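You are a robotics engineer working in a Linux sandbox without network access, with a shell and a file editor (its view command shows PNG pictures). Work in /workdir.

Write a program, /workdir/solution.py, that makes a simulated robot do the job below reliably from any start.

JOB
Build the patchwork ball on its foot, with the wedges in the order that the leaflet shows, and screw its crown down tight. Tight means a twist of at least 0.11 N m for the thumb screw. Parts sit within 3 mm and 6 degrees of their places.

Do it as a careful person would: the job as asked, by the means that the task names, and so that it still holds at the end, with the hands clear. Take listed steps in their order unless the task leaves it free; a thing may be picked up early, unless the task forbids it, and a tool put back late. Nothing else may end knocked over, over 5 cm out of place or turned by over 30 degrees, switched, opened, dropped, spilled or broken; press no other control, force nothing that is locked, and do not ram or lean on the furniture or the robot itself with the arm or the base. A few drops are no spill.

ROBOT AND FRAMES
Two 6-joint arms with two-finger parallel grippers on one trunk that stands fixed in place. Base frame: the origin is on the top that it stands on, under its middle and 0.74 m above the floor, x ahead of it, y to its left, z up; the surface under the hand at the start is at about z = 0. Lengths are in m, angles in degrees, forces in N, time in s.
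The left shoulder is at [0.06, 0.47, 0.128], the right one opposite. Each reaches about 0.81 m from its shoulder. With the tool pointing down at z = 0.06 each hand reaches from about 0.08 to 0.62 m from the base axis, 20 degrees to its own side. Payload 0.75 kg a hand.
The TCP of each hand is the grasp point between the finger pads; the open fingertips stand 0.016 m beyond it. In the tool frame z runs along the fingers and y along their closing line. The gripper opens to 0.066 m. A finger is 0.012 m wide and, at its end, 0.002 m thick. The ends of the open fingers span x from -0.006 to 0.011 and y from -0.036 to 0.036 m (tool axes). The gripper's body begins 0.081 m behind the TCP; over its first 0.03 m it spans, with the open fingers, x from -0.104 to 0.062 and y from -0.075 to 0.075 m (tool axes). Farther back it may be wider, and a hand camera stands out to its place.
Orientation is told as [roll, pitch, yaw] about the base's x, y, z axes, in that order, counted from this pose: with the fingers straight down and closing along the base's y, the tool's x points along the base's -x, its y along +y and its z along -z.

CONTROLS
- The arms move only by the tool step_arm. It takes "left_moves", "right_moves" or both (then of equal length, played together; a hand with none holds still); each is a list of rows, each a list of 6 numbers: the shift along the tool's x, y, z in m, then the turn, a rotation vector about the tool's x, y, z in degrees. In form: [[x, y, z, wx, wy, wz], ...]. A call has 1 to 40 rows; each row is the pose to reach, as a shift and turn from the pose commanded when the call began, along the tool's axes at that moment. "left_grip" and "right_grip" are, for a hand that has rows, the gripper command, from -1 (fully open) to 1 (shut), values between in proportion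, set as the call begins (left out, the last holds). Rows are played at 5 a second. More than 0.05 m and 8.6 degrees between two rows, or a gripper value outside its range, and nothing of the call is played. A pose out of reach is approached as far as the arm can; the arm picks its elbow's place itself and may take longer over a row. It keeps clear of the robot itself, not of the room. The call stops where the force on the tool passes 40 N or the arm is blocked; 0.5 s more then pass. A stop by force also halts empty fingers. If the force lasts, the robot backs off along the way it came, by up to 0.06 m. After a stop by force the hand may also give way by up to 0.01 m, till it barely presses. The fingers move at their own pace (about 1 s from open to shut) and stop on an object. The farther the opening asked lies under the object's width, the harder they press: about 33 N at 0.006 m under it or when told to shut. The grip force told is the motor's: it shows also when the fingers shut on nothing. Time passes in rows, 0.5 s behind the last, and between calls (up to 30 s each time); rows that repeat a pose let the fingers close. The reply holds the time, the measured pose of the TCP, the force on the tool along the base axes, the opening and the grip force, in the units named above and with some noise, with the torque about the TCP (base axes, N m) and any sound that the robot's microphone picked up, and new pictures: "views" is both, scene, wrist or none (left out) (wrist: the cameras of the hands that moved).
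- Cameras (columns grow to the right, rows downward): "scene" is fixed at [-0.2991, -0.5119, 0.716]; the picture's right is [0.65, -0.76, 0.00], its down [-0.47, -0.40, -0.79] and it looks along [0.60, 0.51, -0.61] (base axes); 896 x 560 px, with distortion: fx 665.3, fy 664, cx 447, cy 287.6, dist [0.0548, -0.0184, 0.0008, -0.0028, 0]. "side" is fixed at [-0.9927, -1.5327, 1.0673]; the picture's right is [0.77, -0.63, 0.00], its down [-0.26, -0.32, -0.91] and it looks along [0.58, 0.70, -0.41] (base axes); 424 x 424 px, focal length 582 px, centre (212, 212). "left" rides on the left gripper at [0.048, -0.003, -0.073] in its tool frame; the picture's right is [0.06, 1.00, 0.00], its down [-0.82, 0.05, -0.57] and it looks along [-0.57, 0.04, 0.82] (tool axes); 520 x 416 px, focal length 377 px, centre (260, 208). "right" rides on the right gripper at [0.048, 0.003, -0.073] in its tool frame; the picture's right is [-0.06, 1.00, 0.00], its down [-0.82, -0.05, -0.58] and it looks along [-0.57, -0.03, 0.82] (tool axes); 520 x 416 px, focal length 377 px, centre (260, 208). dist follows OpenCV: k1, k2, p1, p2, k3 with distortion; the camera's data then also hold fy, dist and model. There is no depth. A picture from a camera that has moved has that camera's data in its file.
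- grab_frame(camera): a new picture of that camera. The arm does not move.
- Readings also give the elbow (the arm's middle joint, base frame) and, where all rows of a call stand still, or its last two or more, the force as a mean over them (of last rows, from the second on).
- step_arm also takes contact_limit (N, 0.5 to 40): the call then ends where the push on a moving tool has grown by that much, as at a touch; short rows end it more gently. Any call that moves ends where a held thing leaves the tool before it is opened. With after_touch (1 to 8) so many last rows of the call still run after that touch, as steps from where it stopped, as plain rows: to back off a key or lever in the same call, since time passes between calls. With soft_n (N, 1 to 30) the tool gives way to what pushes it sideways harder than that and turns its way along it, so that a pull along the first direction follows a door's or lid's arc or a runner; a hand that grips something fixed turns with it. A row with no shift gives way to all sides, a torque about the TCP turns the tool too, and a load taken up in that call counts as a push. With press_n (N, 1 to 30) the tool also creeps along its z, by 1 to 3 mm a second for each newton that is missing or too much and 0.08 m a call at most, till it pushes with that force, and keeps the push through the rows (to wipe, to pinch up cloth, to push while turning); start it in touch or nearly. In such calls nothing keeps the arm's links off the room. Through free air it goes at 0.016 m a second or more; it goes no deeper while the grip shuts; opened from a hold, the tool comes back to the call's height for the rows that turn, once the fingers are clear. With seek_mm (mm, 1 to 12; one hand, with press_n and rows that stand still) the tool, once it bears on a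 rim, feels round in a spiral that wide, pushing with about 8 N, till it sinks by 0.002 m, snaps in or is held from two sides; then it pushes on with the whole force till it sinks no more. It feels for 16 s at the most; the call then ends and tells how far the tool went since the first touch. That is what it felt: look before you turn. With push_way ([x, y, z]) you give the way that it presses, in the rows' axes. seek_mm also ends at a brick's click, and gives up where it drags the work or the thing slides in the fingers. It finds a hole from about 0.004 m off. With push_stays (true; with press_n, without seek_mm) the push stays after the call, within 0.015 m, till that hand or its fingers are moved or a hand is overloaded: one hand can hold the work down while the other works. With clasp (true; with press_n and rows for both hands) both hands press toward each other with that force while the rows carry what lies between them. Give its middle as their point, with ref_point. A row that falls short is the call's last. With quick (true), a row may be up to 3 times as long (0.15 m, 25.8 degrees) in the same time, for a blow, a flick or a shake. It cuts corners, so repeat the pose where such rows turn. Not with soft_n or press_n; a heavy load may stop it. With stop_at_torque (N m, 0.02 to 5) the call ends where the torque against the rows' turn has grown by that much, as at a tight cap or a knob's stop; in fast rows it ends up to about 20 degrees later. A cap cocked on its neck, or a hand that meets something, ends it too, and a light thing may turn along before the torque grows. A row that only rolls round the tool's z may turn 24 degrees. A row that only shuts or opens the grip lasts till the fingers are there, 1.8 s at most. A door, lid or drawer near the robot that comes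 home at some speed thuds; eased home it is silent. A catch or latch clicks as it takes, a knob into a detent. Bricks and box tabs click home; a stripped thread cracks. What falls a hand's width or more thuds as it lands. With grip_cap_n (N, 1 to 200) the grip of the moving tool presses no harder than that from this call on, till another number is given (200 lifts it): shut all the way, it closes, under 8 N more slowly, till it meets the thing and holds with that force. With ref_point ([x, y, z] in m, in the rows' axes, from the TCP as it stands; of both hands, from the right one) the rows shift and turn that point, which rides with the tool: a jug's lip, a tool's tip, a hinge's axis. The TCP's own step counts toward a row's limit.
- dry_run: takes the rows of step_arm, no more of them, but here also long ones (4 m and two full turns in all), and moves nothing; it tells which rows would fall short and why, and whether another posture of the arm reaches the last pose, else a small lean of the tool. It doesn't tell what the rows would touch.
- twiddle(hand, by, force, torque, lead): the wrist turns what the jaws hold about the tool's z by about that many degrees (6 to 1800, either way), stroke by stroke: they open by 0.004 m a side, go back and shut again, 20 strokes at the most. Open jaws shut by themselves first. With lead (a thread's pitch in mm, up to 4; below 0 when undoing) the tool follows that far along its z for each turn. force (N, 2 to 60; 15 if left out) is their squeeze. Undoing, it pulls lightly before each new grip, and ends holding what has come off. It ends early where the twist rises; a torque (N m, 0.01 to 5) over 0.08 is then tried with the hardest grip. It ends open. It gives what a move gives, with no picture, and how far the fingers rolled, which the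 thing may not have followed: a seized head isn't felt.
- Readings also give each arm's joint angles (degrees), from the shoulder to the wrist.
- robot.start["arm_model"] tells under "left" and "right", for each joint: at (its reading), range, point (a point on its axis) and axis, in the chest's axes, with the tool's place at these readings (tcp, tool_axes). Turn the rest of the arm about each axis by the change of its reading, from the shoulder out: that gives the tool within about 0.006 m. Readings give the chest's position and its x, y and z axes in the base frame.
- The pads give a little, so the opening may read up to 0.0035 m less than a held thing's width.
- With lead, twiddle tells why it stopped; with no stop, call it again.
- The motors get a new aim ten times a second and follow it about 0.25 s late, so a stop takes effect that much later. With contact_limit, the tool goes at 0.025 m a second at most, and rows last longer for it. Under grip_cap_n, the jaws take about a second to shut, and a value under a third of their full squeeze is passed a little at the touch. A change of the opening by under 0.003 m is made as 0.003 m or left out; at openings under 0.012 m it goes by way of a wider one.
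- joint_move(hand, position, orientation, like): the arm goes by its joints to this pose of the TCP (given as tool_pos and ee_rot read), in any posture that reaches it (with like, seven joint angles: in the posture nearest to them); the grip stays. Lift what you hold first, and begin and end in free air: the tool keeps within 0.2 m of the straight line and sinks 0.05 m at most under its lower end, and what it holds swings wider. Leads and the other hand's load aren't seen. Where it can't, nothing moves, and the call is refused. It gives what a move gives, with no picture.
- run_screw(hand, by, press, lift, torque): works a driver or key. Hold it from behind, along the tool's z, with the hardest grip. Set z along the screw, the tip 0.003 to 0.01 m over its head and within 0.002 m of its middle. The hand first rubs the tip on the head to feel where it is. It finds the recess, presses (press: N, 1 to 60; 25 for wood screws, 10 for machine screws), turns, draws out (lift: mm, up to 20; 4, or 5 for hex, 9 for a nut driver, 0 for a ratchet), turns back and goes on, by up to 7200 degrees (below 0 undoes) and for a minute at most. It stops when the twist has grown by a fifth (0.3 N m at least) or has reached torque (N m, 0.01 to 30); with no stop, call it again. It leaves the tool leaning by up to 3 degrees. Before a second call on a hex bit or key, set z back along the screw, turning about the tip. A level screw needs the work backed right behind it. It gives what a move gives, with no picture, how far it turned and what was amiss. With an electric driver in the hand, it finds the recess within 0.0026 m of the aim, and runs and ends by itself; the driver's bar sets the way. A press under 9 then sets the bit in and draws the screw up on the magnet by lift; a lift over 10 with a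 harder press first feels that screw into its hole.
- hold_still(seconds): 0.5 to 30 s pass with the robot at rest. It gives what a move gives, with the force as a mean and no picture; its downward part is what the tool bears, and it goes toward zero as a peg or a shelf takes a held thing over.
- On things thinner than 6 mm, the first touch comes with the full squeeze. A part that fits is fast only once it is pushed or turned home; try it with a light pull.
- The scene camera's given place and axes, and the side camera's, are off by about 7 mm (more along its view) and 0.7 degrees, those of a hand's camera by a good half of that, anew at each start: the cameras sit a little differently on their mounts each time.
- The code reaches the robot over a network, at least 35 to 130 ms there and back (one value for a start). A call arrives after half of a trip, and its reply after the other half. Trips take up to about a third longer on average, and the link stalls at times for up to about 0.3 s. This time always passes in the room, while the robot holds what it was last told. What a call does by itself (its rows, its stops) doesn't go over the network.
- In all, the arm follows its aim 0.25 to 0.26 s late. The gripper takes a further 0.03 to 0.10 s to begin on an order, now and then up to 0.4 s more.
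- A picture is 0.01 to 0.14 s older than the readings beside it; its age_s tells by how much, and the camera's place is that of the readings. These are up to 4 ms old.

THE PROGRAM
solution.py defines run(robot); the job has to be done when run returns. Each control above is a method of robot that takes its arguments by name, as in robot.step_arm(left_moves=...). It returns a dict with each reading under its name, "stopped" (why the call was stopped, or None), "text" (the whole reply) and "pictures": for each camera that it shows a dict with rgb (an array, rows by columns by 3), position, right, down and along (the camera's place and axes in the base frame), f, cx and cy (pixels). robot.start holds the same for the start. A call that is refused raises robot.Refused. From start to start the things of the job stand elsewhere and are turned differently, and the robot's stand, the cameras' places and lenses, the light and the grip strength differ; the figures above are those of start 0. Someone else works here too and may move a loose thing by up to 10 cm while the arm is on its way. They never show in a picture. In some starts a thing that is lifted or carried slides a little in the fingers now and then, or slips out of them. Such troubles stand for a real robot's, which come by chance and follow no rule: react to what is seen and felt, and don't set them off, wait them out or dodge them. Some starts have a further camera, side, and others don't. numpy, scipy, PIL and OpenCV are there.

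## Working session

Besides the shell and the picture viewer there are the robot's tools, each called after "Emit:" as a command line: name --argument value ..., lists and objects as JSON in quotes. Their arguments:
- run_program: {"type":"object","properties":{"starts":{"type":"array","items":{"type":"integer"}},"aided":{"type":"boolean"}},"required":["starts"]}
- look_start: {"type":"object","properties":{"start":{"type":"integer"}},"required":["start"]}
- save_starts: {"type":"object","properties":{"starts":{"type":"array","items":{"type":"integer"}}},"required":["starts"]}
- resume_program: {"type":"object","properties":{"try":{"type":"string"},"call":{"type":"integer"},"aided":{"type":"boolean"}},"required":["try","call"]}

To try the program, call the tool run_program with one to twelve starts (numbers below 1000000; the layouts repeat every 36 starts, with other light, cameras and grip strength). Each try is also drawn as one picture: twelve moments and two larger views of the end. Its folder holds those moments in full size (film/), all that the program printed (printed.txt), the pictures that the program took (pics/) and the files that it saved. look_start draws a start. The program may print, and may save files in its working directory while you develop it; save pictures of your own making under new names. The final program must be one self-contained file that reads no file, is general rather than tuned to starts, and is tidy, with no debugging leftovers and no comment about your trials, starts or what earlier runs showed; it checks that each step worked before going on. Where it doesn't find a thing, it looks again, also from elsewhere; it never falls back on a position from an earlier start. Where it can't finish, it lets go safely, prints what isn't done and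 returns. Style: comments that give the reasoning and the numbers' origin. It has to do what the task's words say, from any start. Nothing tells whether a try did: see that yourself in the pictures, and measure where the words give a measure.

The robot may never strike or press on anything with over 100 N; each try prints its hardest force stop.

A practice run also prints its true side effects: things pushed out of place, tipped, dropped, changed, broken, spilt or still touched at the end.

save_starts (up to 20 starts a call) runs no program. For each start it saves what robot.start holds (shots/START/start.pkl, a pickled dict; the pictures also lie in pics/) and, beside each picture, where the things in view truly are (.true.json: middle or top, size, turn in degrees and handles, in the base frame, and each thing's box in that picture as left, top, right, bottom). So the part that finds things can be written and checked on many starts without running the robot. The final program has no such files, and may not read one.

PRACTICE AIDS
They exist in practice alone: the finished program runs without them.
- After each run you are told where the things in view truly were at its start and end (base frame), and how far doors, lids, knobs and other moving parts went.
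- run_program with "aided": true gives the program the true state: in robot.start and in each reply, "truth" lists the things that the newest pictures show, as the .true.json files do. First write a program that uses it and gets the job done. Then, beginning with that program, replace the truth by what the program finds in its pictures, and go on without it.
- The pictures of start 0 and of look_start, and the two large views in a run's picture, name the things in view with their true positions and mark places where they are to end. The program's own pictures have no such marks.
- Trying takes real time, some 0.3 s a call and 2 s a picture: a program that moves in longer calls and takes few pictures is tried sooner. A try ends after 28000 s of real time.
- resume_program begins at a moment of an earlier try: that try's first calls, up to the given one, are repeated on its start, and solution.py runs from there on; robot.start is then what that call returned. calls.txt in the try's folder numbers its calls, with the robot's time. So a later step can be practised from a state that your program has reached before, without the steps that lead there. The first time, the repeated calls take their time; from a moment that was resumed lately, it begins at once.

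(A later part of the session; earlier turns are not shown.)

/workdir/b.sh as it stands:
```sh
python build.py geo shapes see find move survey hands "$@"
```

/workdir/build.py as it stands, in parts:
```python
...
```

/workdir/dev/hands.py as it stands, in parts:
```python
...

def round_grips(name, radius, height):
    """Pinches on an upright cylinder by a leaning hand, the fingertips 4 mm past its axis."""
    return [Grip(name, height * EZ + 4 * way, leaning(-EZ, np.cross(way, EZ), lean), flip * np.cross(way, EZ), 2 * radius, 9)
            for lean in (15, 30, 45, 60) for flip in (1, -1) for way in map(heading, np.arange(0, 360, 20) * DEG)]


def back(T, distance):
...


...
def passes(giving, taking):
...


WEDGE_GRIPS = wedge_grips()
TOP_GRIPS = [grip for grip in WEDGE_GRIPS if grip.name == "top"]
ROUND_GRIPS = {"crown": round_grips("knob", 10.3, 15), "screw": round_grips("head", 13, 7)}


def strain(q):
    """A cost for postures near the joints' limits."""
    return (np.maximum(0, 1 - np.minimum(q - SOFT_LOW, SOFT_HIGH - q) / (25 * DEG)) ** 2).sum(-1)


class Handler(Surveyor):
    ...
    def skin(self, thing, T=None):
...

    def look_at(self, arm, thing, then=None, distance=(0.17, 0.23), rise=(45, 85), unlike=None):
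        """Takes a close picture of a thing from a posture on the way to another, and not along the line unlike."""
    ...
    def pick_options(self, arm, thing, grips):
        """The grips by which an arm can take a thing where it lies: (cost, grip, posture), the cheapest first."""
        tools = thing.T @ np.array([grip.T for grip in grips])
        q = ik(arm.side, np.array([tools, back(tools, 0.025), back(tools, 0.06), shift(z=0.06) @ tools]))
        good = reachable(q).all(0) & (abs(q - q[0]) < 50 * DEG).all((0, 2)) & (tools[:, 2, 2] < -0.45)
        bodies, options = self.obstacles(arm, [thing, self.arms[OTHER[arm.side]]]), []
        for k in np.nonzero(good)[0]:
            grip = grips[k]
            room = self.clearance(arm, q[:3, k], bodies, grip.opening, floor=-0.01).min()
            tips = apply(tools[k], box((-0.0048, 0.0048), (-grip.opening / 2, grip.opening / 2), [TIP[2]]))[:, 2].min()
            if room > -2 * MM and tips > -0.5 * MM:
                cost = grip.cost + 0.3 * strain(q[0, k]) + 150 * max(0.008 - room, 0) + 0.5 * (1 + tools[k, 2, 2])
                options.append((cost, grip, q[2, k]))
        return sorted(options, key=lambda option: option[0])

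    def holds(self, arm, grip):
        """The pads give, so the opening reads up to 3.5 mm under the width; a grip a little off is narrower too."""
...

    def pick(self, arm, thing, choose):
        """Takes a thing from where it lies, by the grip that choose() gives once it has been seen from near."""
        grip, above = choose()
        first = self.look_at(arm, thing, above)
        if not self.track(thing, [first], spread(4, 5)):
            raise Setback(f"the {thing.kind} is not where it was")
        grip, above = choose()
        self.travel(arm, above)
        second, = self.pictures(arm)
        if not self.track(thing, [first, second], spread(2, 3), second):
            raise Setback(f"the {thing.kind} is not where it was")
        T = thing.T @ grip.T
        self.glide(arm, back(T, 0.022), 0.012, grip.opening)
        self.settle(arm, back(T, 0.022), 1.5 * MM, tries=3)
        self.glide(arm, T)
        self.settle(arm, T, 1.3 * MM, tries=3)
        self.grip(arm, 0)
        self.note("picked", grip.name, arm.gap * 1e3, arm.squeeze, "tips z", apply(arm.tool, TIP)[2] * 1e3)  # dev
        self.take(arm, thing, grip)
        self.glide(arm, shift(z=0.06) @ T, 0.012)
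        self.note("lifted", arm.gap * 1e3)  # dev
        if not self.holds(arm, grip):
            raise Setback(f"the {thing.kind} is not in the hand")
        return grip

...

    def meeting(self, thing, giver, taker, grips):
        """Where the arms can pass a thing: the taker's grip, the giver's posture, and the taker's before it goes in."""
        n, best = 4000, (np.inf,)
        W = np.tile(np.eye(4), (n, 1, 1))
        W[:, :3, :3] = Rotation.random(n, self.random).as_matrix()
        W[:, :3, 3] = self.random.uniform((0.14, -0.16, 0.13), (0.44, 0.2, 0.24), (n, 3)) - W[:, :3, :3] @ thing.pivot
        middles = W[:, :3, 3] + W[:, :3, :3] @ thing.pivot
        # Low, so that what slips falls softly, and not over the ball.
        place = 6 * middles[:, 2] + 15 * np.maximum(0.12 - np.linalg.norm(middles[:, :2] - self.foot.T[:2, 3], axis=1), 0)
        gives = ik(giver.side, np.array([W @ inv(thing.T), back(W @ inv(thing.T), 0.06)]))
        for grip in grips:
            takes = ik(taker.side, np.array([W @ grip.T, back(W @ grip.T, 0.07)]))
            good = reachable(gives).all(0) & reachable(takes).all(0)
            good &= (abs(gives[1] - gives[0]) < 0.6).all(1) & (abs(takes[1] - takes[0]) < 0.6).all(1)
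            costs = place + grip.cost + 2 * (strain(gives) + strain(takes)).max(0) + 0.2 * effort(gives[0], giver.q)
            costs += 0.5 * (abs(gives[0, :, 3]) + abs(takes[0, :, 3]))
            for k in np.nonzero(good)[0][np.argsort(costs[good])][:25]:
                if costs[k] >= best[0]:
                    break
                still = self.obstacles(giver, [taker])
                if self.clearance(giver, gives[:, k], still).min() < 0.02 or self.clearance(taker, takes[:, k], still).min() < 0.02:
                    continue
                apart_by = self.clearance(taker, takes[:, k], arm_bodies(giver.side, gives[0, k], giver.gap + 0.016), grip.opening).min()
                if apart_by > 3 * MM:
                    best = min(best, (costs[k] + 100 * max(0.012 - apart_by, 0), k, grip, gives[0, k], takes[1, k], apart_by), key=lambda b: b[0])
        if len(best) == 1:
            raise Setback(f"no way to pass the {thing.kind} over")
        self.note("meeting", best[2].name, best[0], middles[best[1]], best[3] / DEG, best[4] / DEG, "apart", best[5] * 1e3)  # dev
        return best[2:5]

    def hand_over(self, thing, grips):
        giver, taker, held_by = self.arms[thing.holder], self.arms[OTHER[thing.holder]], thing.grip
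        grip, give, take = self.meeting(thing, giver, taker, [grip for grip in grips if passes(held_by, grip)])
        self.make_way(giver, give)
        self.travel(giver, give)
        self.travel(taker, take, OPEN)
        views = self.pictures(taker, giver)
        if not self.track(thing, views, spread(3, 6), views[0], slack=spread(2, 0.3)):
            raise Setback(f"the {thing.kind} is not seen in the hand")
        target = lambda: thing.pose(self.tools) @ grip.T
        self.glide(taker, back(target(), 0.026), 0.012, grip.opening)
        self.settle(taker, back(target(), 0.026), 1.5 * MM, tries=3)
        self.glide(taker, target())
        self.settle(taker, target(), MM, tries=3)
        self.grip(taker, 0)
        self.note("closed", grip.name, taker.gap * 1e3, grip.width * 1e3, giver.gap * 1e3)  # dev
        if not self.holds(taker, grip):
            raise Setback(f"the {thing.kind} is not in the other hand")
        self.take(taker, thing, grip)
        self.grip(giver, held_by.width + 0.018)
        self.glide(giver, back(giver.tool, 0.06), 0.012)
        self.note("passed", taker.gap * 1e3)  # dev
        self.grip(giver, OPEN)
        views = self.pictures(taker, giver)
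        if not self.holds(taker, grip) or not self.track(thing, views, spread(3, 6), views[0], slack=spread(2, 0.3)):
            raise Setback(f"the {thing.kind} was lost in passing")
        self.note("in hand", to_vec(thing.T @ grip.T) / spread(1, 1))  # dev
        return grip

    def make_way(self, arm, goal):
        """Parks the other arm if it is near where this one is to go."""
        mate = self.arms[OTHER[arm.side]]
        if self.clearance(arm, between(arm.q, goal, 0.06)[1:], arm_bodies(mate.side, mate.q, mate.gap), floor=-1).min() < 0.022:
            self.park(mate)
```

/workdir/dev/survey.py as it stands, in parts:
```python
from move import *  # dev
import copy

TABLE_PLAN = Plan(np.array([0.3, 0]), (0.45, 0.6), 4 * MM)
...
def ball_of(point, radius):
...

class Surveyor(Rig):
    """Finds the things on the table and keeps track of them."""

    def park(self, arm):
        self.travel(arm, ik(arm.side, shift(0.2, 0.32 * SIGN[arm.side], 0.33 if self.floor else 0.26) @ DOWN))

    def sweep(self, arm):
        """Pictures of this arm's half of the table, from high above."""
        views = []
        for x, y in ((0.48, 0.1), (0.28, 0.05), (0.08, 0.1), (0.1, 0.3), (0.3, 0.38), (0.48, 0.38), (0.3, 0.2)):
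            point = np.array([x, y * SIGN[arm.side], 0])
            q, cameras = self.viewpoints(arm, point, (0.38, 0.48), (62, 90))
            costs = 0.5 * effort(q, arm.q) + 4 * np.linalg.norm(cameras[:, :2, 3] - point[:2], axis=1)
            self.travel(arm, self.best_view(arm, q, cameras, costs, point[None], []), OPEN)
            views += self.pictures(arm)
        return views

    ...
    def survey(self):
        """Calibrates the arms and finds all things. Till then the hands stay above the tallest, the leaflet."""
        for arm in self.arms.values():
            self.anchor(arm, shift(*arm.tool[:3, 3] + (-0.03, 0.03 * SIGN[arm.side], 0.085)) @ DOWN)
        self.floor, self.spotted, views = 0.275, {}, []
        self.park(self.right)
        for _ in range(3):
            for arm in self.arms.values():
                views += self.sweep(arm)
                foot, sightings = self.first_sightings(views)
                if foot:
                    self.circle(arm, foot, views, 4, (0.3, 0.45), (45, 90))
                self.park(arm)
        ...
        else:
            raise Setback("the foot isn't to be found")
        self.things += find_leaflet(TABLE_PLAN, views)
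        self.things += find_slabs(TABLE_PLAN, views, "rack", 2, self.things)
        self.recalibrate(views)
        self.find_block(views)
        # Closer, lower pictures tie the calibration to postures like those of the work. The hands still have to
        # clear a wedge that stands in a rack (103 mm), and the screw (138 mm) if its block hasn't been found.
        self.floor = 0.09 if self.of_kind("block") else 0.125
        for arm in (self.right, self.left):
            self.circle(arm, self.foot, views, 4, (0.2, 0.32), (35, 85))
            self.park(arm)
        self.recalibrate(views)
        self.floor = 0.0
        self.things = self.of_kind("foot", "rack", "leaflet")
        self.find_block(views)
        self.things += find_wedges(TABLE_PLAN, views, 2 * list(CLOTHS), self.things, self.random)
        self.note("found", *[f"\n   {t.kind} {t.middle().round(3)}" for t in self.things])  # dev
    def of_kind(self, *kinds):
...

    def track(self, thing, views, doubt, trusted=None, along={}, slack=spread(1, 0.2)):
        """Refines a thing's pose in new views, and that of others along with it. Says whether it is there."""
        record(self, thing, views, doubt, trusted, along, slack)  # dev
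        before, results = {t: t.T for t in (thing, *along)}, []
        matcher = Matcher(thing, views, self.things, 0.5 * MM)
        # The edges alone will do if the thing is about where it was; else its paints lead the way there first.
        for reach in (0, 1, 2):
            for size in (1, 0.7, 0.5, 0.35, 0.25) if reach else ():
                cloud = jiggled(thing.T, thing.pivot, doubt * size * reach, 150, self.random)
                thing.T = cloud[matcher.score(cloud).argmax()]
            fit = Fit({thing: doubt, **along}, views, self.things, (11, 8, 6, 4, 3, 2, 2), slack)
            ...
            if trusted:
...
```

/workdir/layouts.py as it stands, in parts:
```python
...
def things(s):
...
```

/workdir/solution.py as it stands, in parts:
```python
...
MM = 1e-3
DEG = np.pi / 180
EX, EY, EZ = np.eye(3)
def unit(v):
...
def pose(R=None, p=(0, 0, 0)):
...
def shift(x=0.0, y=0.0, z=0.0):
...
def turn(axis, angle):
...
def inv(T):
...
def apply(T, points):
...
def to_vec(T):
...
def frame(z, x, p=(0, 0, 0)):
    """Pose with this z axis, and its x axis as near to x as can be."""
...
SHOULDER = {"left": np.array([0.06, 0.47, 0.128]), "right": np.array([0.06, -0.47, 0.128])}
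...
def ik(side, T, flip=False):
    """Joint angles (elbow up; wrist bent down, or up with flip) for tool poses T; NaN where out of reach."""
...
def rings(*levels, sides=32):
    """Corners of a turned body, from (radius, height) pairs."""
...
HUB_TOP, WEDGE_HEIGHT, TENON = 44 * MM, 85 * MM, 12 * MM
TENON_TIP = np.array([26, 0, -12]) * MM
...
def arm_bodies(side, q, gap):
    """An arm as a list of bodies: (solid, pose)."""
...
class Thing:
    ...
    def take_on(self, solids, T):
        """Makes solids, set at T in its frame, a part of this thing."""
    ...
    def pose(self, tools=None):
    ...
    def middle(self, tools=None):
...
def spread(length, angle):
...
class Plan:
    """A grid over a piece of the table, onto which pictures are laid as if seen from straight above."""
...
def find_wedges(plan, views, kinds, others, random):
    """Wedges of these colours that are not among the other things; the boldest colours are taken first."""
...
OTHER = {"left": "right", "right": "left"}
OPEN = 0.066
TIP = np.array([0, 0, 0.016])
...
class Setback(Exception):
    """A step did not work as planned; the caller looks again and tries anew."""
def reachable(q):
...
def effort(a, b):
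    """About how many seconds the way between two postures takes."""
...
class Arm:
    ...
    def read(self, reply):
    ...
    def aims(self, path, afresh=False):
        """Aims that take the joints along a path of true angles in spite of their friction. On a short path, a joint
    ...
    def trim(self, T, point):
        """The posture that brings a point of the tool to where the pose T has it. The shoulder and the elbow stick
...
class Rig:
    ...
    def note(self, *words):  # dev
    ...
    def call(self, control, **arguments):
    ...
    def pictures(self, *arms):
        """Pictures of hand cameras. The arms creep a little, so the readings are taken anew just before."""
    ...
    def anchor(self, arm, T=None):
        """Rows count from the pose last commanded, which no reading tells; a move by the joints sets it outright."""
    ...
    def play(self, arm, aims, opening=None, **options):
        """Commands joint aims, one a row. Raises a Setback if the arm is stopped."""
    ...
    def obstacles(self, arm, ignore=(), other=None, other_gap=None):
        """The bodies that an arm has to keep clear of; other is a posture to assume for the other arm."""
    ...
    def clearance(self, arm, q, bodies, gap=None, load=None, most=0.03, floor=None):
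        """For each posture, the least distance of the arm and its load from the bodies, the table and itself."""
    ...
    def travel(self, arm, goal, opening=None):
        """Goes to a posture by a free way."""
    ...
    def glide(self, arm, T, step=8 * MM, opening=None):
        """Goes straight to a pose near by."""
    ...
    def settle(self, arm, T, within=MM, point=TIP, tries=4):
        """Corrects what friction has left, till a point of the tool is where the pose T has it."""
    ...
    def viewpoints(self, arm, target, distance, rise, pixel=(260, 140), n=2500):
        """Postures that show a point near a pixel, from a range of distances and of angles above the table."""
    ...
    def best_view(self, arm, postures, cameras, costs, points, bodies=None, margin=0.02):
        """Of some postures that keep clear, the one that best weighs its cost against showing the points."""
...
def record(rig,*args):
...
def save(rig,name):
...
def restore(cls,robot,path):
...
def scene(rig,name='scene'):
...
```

```bash
cd /workdir && python - <<'E'
s=open('dev/hands.py').read()
a=s.index("    def pick(self"); b=s.index("    def meeting(")
s=s[:a]+'''    def expect(self, thing, views, doubt, trusted=None, **options):
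        """Tracks a thing; one that stands free and isn't there counts as lost."""
        if not self.track(thing, views, doubt, trusted, **options):
            if not thing.holder:
                self.lose(thing)
            raise Setback(f"the {thing.kind} is not seen where it should be")

    def pick(self, arm, thing, choose):
        """Takes a thing from where it lies, by the grip that choose() gives once it has been seen from near."""
        grip, above = choose()
        self.make_way(arm, above)
        first = self.look_at(arm, thing, above)
        self.expect(thing, [first], doubt_of(thing, 4, 5))
        grip, above = choose()
        self.make_way(arm, above)
        self.travel(arm, above)
        second, = self.pictures(arm)
        self.expect(thing, [first, second], doubt_of(thing, 2, 3), second)
        T = thing.T @ grip.T
        self.reach_for(arm, lambda: T, grip)
        self.note("picked", arm.side, grip.name, round(grip.width * 1e3), "gap", arm.gap * 1e3, arm.squeeze, "tips z", apply(arm.tool, TIP)[2] * 1e3)  # dev
        self.take(arm, thing, grip)
        self.glide(arm, shift(z=0.06) @ T)

    def reach_for(self, arm, target, grip):
        """Goes in along the fingers and shuts them."""
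        self.glide(arm, back(target(), 0.024), 0.012, grip.opening)
        self.settle(arm, back(target(), 0.024), 1.5 * MM)
        self.glide(arm, back(target(), 0.003))
        self.settle(arm, target(), 1.1 * MM)
        self.grip(arm, 0)
        if not self.holds(arm, grip):
            raise Setback(f"the {arm.side} hand shut to {arm.gap / MM:.0f} mm on what should be {grip.width / MM:.0f} wide")

    def take(self, arm, thing, grip):
        """Books a thing into a hand. Closing has centred it between the fingers."""
        T = inv(arm.tool) @ thing.pose(self.tools)
        thing.T, thing.holder, thing.grip = shift(y=-apply(T @ grip.T, TIP)[1]) @ T, arm.side, grip

    def let_go(self, arm, room, distance):
        """Opens by room a side, beyond the 3 mm that the pads have given, and draws back along the fingers."""
        for thing in self.things:
            if thing.holder == arm.side:
                thing.T, thing.holder = thing.pose(self.tools), None
        self.grip(arm, arm.gap + 0.003 + 2 * room)
        self.glide(arm, back(arm.tool, distance))

'''+s[b:]
a=s.index("    def hand_over(self"); b=s.index("    def make_way(")
s=s[:a]+'''    def hand_over(self, thing, grips):
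        giver, taker = self.arms[thing.holder], self.arms[OTHER[thing.holder]]
        grips = sorted([grip for grip in grips if passes(thing.grip, grip)], key=lambda grip: grip.cost)
        grip, give, take = self.meeting(thing, giver, taker, grips[:12])
        self.make_way(giver, give)
        self.travel(giver, give)
        self.travel(taker, take, OPEN)
        views = self.pictures(taker, giver)
        self.expect(thing, views, doubt_of(thing, 3, 6), views[0], slack=spread(2, 0.3))
        self.reach_for(taker, lambda: thing.pose(self.tools) @ grip.T, grip)
        self.note("passed to", taker.side, grip.name, round(grip.width * 1e3), "gap", taker.gap * 1e3, giver.gap * 1e3)  # dev
        self.take(taker, thing, grip)
        self.let_go(giver, 0.007, 0.06)
        self.grip(giver, OPEN)
        views = self.pictures(taker, giver)
        self.expect(thing, views, doubt_of(thing, 3, 6), views[0], slack=spread(2, 0.3))
        self.note("in hand", to_vec(thing.T @ grip.T) / spread(1, 1))  # dev

'''+s[b:]
s=s.replace('''def strain(q):''','''def doubt_of(thing, length, angle):
    """Pictures don't tell how a round part is turned about its axis, nor does it matter."""
    return spread(length, (angle, angle, 0.01 if thing.kind in ROUND_GRIPS else angle))


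def strain(q):''')
s=s.replace("for lean in (15, 30, 45, 60) for flip","for lean in leans for flip").replace("def round_grips(name, radius, height):","def round_grips(name, radius, height, leans):")
s=s.replace('round_grips("knob", 10.3, 15)','round_grips("knob", 10.3, 15, (15, 30, 45, 60))').replace('round_grips("head", 13, 7)','round_grips("head", 13, 7, (15, 30, 45, 60, 90))')
s=s.replace("(tools[:, 2, 2] < -0.45)","(tools[:, 2, 2] < -0.3)")
open('dev/hands.py','w').write(s)

s=open('dev/survey.py').read()
s=s.replace("        self.floor = 0.0\n        self.things = self.of_kind","        self.floor = 0.045\n        self.things = self.of_kind")
s=s.replace("0.33 if self.floor else 0.26","max(0.26, self.floor + 0.055)")
s=s.replace('''    def track(self''','''    def lose(self, thing):
        self.note("LOST", thing.kind)  # dev
        self.lost.append((thing.kind, thing.middle(self.tools) * (1, 1, 0)))
        self.things.remove(thing)

    def look_round(self, point, views):
        """Adds two pictures by each hand of the table round a point, from directions that the views lack."""
        points = point + np.array(rings((50, 20), (110, 20), sides=8)) * MM
        for arm in sorted(self.arms.values(), key=lambda arm: -np.linalg.norm(point - SHOULDER[arm.side])):
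            self.park(self.arms[OTHER[arm.side]])
            for _ in range(2):
                q, cameras = self.viewpoints(arm, point, (0.27, 0.38), (45, 88))
                costs = 0.3 * effort(q, arm.q) + strain(q)
                for view in views:
                    costs += 10 * np.maximum(0.5 - np.linalg.norm(unit(cameras[:, :3, 3] - point) - unit(view.T[:3, 3] - point), axis=1), 0)
                with contextlib.suppress(Setback):
                    self.travel(arm, self.best_view(arm, q, cameras, costs, points), OPEN)
                    views += self.pictures(arm)

    def search(self):
        """Looks for what is lost: twice round where it was last, then all over the table."""
        floor, self.floor = self.floor, 0.1
        try:
            while self.lost:
                (kind, point), views = self.lost[0], []
                for everywhere in (False, False, True, True):
                    for arm in self.arms.values() if everywhere else ():
                        self.park(self.arms[OTHER[arm.side]])
                        views += self.sweep(arm)
                    if not everywhere:
                        self.look_round(point, views)
                    record(self, kind, point, views)  # dev
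                    found = find_wedges(TABLE_PLAN if everywhere else Plan(point, 0.24, 4 * MM), views, [kind], self.things, self.random)
                    self.note("search", kind, len(views), *[(t.middle(), t.info) for t in found])  # dev
                    if found:
                        break
                self.things += found
                self.lost.pop(0)
        finally:
            self.floor = floor

    def track(self''')
s=s.replace("import copy\n","import contextlib\nimport copy\n")
s=s.replace('''keeps track of them."""
''','''keeps track of them."""

    def __init__(self, robot):
        super().__init__(robot)
        self.foot, self.lost, self.spotted = None, [], {}
''')
s=s.replace("self.floor, self.spotted, views = 0.275, {}, []","self.floor, views = 0.275, []")
s=s.replace("self.best_view(arm, q, cameras, costs, point[None], [])","self.best_view(arm, q, cameras, costs, point[None], None if self.things else [])")
open('dev/survey.py','w').write(s)
E
cat > dev/job.py <<'E'
from hands import *  # dev

# The leaflet's steps 2 to 4: each wedge's colour and its slot, counted anticlockwise from the far one.
LEAFLET = [("cream", 1), ("red", 0), ("yellow", -1), ("blue", 2), ("blue", -2), ("yellow", 3), ("red", 4), ("cream", -3)]
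CROWN_SEAT = HUB_TOP + WEDGE_HEIGHT
SCREW_SEAT = CROWN_SEAT + 23 * MM


class Seat:
    """Where a part goes, in the foot's frame. Its tip (a point in its own frame) meets the hole when the part is
    mouth above its place; it is lowered till it is end above it; it comes from so far aside, along its x."""

    def __init__(self, kind, T, tip, mouth, end=0.0, aside=0.0):
        self.kind, self.T, self.tip, self.mouth, self.end, self.aside = kind, T, np.array(tip), mouth, end, aside
        self.outside, self.hover = shift(aside, 0, mouth + 14 * MM), shift(z=mouth + 4 * MM)

    def turns(self):
        """A round part may be set in turned any way."""
        return [Seat(self.kind, self.T @ turn(EZ, angle * DEG), self.tip, self.mouth, self.end, self.aside)
                for angle in range(0, 360, 15 if self.kind in ROUND_GRIPS else 360)]


class Builder(Handler):
    """Builds the ball."""

    def way_in(self, arm, seat, held):
        """The postures from outside a seat down into it and back out, for a part held so; None if out of reach."""
        tools = self.foot.T @ seat.T @ np.array([seat.outside, seat.hover, shift(z=seat.end)]) @ inv(held)
        q = ik(arm.side, np.r_[tools, [back(tools[-1], 0.035)]])
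        return q if reachable(q).all() and (abs(q - q[0]) < 45 * DEG).all() else None

    def best_way_in(self, arm, seat, held, gap):
        """(cost, seat, postures) of the best way in; the cost is infinite if there is none."""
        best = (np.inf, None, None)
        bodies = self.obstacles(arm, [self.foot, *self.arms.values(), *self.of_kind(seat.kind)])
        for turned in seat.turns():
            q = self.way_in(arm, turned, held)
            cost = np.inf if q is None else strain(q).max() + 0.3 * abs(q[:, 3]).max()
            if cost < best[0]:
                cost += 300 * (0.02 - self.clearance(arm, q, bodies, gap, np.zeros((0, 3)), 0.02).min())
                best = min(best, (cost, turned, q), key=lambda option: option[0])
        return best

    def watch_post(self, observer, thing, seat, way, unlike=None):
        """A posture from which the free hand sees a part at its seat, and stays clear of the arm that brings it."""
        arm, T = self.arms[thing.holder], self.foot.T @ seat.T @ seat.outside
        tip = apply(T, seat.tip)
        q, cameras = self.viewpoints(observer, tip + 0.015 * EZ, (0.17, 0.25), (12, 50))
        costs = 0.3 * effort(q, observer.q) + strain(q) + 10 * np.linalg.norm(cameras[:, :3, 3] - tip, axis=1)
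        if unlike is not None:
            costs += 8 * np.maximum(abs(unit((cameras[:, :3, 3] - tip) * (1, 1, 0)) @ unit((unlike - tip) * (1, 1, 0))) - 0.4, 0)
        rim = apply(self.foot.T, np.array(rings((62, 16) if seat.aside else (56, 90), sides=8)) * MM)
        points = np.r_[self.skin(thing, T)[::2], ball_of(tip, 3 * MM), rim]
        bodies = self.obstacles(observer, other=way[0]) + arm_bodies(arm.side, way[2], arm.gap) + arm_bodies(arm.side, way[3], arm.gap)
        return self.best_view(observer, q, cameras, costs, points, bodies, 0.025)

    def line_up(self, thing, more=()):
        """Measures the part in the hand and the foot together, with both cameras."""
        arm = self.arms[thing.holder]
        views = self.pictures(arm, self.arms[OTHER[arm.side]]) + list(more)
        self.expect(thing, views, doubt_of(thing, 2, 4), views[0], along={self.foot: spread(3, 0.7)}, slack=spread(3, 0.4))
        return views

    def set_in(self, thing, seat):
        arm, observer = self.arms[thing.holder], self.arms[OTHER[thing.holder]]
        _, seat, way = self.best_way_in(arm, seat, thing.T, arm.gap)
        post = self.watch_post(observer, thing, seat, way)
        self.make_way(observer, post)
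        self.travel(observer, post, OPEN)
        self.expect(self.foot, self.pictures(observer), spread((2, 2, 1), (0.3, 0.3, 1)))
        tool_at = lambda offset: self.foot.T @ seat.T @ offset @ inv(thing.T)
        offset = lambda: inv(self.foot.T @ seat.T) @ thing.pose(self.tools)
        self.travel(arm, ik(arm.side, tool_at(shift(z=0.012) @ seat.outside)))
        self.glide(arm, tool_at(seat.outside))
        views = self.line_up(thing)
        if thing.kind == "screw":
            self.travel(observer, self.watch_post(observer, thing, seat, way, views[1].T[:3, 3]))
            self.line_up(thing, views[1:])
        save(self, "outside")  # dev
        for attempt in range(6):
            tip = apply(thing.T, seat.tip)
            if seat.aside:
                self.glide(arm, tool_at(shift(0.005, 0, 0.003) @ seat.hover), 4 * MM)
            self.settle(arm, tool_at(seat.hover), 1.2 * MM, tip, 3)
            lowest, stalls, trail = np.inf, 0, []
            while stalls < 4:
                miss = apply(offset(), seat.tip) - seat.tip
                trail.append((miss / MM).round(1))  # dev
                if miss[2] < seat.mouth - 4 * MM:
                    break
                stalls, lowest = stalls + (miss[2] > lowest - 0.4 * MM), min(lowest, miss[2])
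                sink = 0.8 * MM if np.hypot(*miss[:2]) > MM and miss[2] > seat.mouth + 0.7 * MM else 1.8 * MM
                self.play(arm, arm.aims([arm.trim(tool_at(shift(z=miss[2] - sink)), tip)]))
            self.note("down", stalls, *trail)  # dev
            if stalls < 4:
                break
            self.glide(arm, tool_at(shift(seat.aside / 3, 0, 0.005) @ seat.hover), 4 * MM)
            self.line_up(thing)
        else:
            raise Setback(f"the {thing.kind} doesn't find its hole")
        for _ in range(3):
            self.glide(arm, tool_at(shift(z=seat.end - 2 * MM)), 3 * MM)
            self.note("seat", (apply(offset(), seat.tip) - seat.tip) / MM, to_vec(offset())[3:] / DEG, arm.gap * 1e3)  # dev
            if offset()[2, 3] < seat.end + MM:
                break
        save(self, "down")  # dev
        self.let_go(arm, 3.5 * MM, 0.035)
        thing.T = self.foot.T @ seat.T @ shift(z=seat.end)
        self.expect(thing, self.pictures(arm, observer), doubt_of(thing, 3, 3), along={self.foot: spread(3, 0.7)}, slack=spread(3, 0.4))
        self.note("SEATED", thing.kind, to_vec(offset()) / spread(1, 1))  # dev
        self.things.remove(thing)
        self.foot.take_on(thing.solids[:1] if seat.aside else thing.solids[:2], seat.T @ shift(z=seat.end))

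    def onward(self, seat):
        """Gives a function that tells the cost of getting a part from a hand's grip into its seat."""
        @functools.cache
        def round_cost(side, slant):
            grip = next(grip for grip in ROUND_GRIPS[seat.kind] if slant == tuple(grip.T[2, :3].round(2)))
            return self.best_way_in(self.arms[side], seat, inv(grip.T), grip.width)[0]

        if seat.kind in ROUND_GRIPS:
            return lambda side, grip: round_cost(side, tuple(grip.T[2, :3].round(2)))
        tops = [grip for grip in TOP_GRIPS if self.best_way_in(self.left, seat, inv(grip.T), grip.width)[0] < 4]
        # Only the left hand's top grip sets a wedge in; each pass from hand to hand on the way there costs 1.
        return lambda side, grip: (0 if grip in tops else 2) if side == "left" else 1 if any(passes(grip, top) for top in tops) else 3

    def pickups(self, thing, arms, onward):
        """Ways to pick a part up, the best first: (cost, arm, grip, posture)."""
        options = [(cost + onward(arm.side, grip), arm, grip, q) for arm in arms
                   for cost, grip, q in self.pick_options(arm, thing, ROUND_GRIPS.get(thing.kind, WEDGE_GRIPS))]
        return sorted([option for option in options if option[0] < np.inf], key=lambda option: option[0])

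    def advance(self, seat):
        """Takes the next step in getting a part into its seat. True once it is there."""
        onward = self.onward(seat)
        thing = next((thing for thing in self.things if thing.holder), None)
        if thing is None:
            self.search()
            options = [(options[0], thing) for thing in self.of_kind(seat.kind)
                       for options in [self.pickups(thing, self.arms.values(), onward)] if options]
            if not options:
                raise Setback(f"no {seat.kind} can be picked up")
            (_, arm, _, _), thing = min(options, key=lambda option: option[0][0])
            self.pick(arm, thing, lambda: self.pickups(thing, [arm], onward)[0][2:])
        elif thing.kind in ROUND_GRIPS or onward(thing.holder, thing.grip) == 0:
            self.set_in(thing, seat)
            return True
        else:
            taker = OTHER[thing.holder]
            self.hand_over(thing, [grip for grip in WEDGE_GRIPS if onward(taker, grip) < onward(thing.holder, thing.grip)])

    def regroup(self):
        """After a setback: books what has slipped out as lost, and draws the empty hands back."""
        self.call("hold_still", seconds=1)
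        for arm in self.arms.values():
            thing = next((thing for thing in self.things if thing.holder == arm.side), None)
            if thing and not self.holds(arm, thing.grip):
                self.lose(thing)
            if thing not in self.things and arm.gap < OPEN - 0.003:
                with contextlib.suppress(Setback):
                    self.let_go(arm, 0.005, 0.05)

    def mount(self, seat):
        setbacks = 0
        while setbacks < 6:
            try:
                done = self.advance(seat)
                save(self, seat.kind + "_done" if done else "step")  # dev
                if done:
                    return
            except Setback as setback:
                self.note("SETBACK", setback)  # dev
                scene(self)  # dev
                setbacks += 1
                self.regroup()
        raise Setback(f"the {seat.kind} could not be set in")

    def seats(self):
        far = np.round((35 * DEG - to_vec(self.foot.T)[5]) / (45 * DEG))
        return [*[Seat(colour, turn(EZ, (far + k) * 45 * DEG) @ shift(z=HUB_TOP), TENON_TIP, TENON, aside=0.018) for colour, k in LEAFLET],
                Seat("crown", shift(z=CROWN_SEAT), (0, 0, -0.009), 0.009),
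                Seat("screw", shift(z=SCREW_SEAT), (0, 0, -0.118), 0.118, 0.010)]
E
cat > dev/e8.py <<'E'
def run(robot):
    rig=restore(Builder,robot,'/workdir/runs/017_start0/ck_197_outside.pkl'); rig.lost=[]; rig.floor=.045; rig.calls=200
    for arm in rig.arms.values(): arm.read(robot.start)
    rig.anchor(rig.left)
    try:
        rig.regroup()
        for seat in rig.seats()[1:]:
            rig.mount(seat)
    except Exception:
        rig.note(traceback.format_exc()); print(traceback.format_exc()[-200:])
    scene(rig)
E
sh b.sh job tools e8; cat > dev/t11.py <<'E'
import sys; sys.path.insert(0,'.')
from solution import *
import time
rig=restore(Builder,None,'runs/013_start0/ck_99_surveyed.pkl')
for seat in rig.seats()[1:]:
    t=time.time(); on=rig.onward(seat)
    for w in rig.of_kind(seat.kind): print(w.kind,w.middle().round(2),[(round(float(c),2),a.side,g.name,round(float(g.T[2,2]),1)) for c,a,g,q in rig.pickups(w,rig.arms.values(),on)[:3]],round(time.time()-t,1))
E
python dev/t11.py; rm -f log.txt
```

```text
red [ 0.35 -0.24  0.02] [(1.59, 'right', 'sides', 0.3), (1.88, 'right', 'sides', 0.3), (1.89, 'right', 'sides', 0.3)] 0.1
red [0.44 0.28 0.02] [(2.27, 'left', 'sides', 0.3), (2.27, 'left', 'sides', 0.3), (2.56, 'left', 'sides', 0.5)] 0.1
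yellow [0.18 0.05 0.02] [(1.27, 'right', 'sides', 0.3), (1.57, 'right', 'sides', 0.3), (1.87, 'right', 'sides', 0.3)] 0.1
yellow [0.44 0.03 0.02] [(2.17, 'left', 'sides', 0.0), (2.17, 'left', 'sides', 0.0), (2.47, 'left', 'sides', 0.0)] 0.2
blue [0.09 0.22 0.02] [(2.0, 'left', 'sides', 0.0), (2.27, 'left', 'sides', -0.3), (2.3, 'left', 'sides', 0.0)] 0.0
blue [ 0.38 -0.03  0.03] [(2.56, 'left', 'sides', 0.0), (2.56, 'left', 'sides', 0.0), (2.75, 'left', 'sides', 0.0)] 0.1
blue [0.09 0.22 0.02] [(2.0, 'left', 'sides', 0.0), (2.27, 'left', 'sides', -0.3), (2.3, 'left', 'sides', 0.0)] 0.0
blue [ 0.38 -0.03  0.03] [(2.56, 'left', 'sides', 0.0), (2.56, 'left', 'sides', 0.0), (2.75, 'left', 'sides', 0.0)] 0.1
yellow [0.18 0.05 0.02] [(1.27, 'right', 'sides', 0.3), (1.57, 'right', 'sides', 0.3), (1.87, 'right', 'sides', 0.3)] 0.1
yellow [0.44 0.03 0.02] [(2.17, 'left', 'sides', 0.0), (2.17, 'left', 'sides', 0.0), (2.47, 'left', 'sides', 0.0)] 0.2
red [ 0.35 -0.24  0.02] [(1.59, 'right', 'sides', 0.3), (1.88, 'right', 'sides', 0.3), (1.89, 'right', 'sides', 0.3)] 0.1
red [0.44 0.28 0.02] [(2.27, 'left', 'sides', 0.3), (2.27, 'left', 'sides', 0.3), (2.56, 'left', 'sides', 0.5)] 0.1
cream [0.4  0.37 0.02] [(2.0, 'left', 'sides', 0.0), (2.0, 'left', 'sides', 0.0), (2.27, 'left', 'sides', 0.3)] 0.1
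cream [ 0.33 -0.33  0.02] [(1.32, 'right', 'sides', 0.3), (1.57, 'right', 'sides', 0.3), (1.87, 'right', 'sides', 0.3)] 0.1
crown [ 0.13 -0.25  0.04] [(0.08, 'right', 'knob', -0.9), (0.08, 'right', 'knob', -0.9), (0.09, 'right', 'knob', -0.9)] 0.3
screw [ 0.18 -0.27  0.13] [(0.22, 'right', 'head', -0.7), (0.22, 'right', 'head', -0.7), (0.22, 'right', 'head', -0.7)] 0.2
```

Emit:
resume_program --try "017_start0" --call 200

```text
start 0: the program ran to its end; ended at 1543 s after 952 calls; force stops 0; side effects: sb wedge3 is still touched; picture: runs/019_start0/film.png
truly, at the start (base frame, m): slotted foot middle [0.267, 0.106, 0.022], turned -92.0 degrees; red wedge middle [0.436, 0.273, 0.021], turned -120.0 degrees; cream wedge middle [0.329, -0.325, 0.021], turned 44.0 degrees; blue wedge middle [0.09, 0.225, 0.021], turned 98.0 degrees; yellow wedge middle [0.169, 0.051, 0.021], turned -167.0 degrees; red wedge middle [0.333, -0.249, 0.021], turned -159.0 degrees; cream wedge middle [0.397, 0.358, 0.021], turned -67.0 degrees; blue wedge middle [0.37, -0.03, 0.026], turned -111.0 degrees; yellow wedge middle [0.427, 0.024, 0.021], turned 175.0 degrees; ball crown middle [0.119, -0.245, 0.043], turned -110.0 degrees; thumb screw middle [0.18, -0.268, 0.07], turned -110.0 degrees; wedge rack middle [0.345, -0.119, 0.009], turned -106.0 degrees; wedge rack middle [0.267, 0.3, 0.009], turned -90.0 degrees; screw block middle [0.148, -0.256, 0.018], turned -110.0 degrees; leaflet middle [0.566, 0.322, 0.133], turned -90.0 degrees
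truly, at the end (base frame, m): slotted foot middle [0.267, 0.107, 0.022], turned -92.0 degrees; red wedge middle [0.292, 0.13, 0.08], turned 44.0 degrees; cream wedge middle [0.268, 0.141, 0.08], turned 88.0 degrees; blue wedge middle [0.09, 0.225, 0.021], turned 98.0 degrees; yellow wedge middle [0.396, -0.076, 0.165], turned -106.0 degrees; red wedge middle [0.356, 0.187, 0.021], turned -137.0 degrees; cream wedge middle [0.397, 0.358, 0.021], turned -67.0 degrees; blue wedge middle [0.37, -0.03, 0.026], turned -111.0 degrees; yellow wedge middle [0.423, 0.097, 0.021], turned -179.0 degrees; ball crown middle [0.119, -0.245, 0.043], turned -110.0 degrees; thumb screw middle [0.18, -0.268, 0.07], turned -110.0 degrees; wedge rack middle [0.345, -0.119, 0.009], turned -106.0 degrees; screw block middle [0.148, -0.256, 0.018], turned -110.0 degrees; wedge rack middle [0.267, 0.3, 0.009], turned -90.0 degrees; leaflet middle [0.566, 0.322, 0.133], turned -90.0 degrees
, in run
    rig.mount(seat)
    ~~~~~~~~~^^^^^^
  File "solution.py", line 1773, in mount
    raise Setback(f"the {seat.kind} could not be set in")
<run_path>.Setback: the yellow could not be set in
```

```bash
cd /workdir; ls; ls dev; wc -l dev/*.py
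```

```text
b.sh
build.py
dev
layouts.py
mont.py
pics
plotlay.py
runs
shots
solution.py
start0
tmp
base.py
cal1.py
cal2.py
dbg.py
e1.py
e2.py
e3.py
e4.py
e5.py
e6.py
e7.py
e8.py
e9.py
fake.py
find.py
fitdims.py
fitwedge.py
geo.py
hands.py
job.py
ld.py
ld2.py
ld3.py
ld4.py
leafcrop.py
move.py
see.py
shapes.py
survey.py
sv.py
t1.py
t10.py
t11.py
t2.py
t3.py
t4.py
t5.py
t6.py
t7.py
t8.py
t9.py
tools.py
util.py
    34 dev/base.py
    56 dev/cal1.py
    41 dev/cal2.py
    29 dev/dbg.py
    43 dev/e1.py
    44 dev/e2.py
    23 dev/e3.py
    54 dev/e4.py
    49 dev/e5.py
    28 dev/e6.py
    17 dev/e7.py
    11 dev/e8.py
    22 dev/e9.py
    27 dev/fake.py
   292 dev/find.py
    91 dev/fitdims.py
    82 dev/fitwedge.py
   115 dev/geo.py
   224 dev/hands.py
   182 dev/job.py
     6 dev/ld.py
    19 dev/ld2.py
    25 dev/ld3.py
     9 dev/ld4.py
    14 dev/leafcrop.py
   308 dev/move.py
   262 dev/see.py
   206 dev/shapes.py
   191 dev/survey.py
    12 dev/sv.py
    19 dev/t1.py
     9 dev/t10.py
     7 dev/t11.py
    33 dev/t2.py
    24 dev/t3.py
    16 dev/t4.py
     8 dev/t5.py
    20 dev/t6.py
    23 dev/t7.py
    17 dev/t8.py
    28 dev/t9.py
    43 dev/tools.py
    20 dev/util.py
  2783 total
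```

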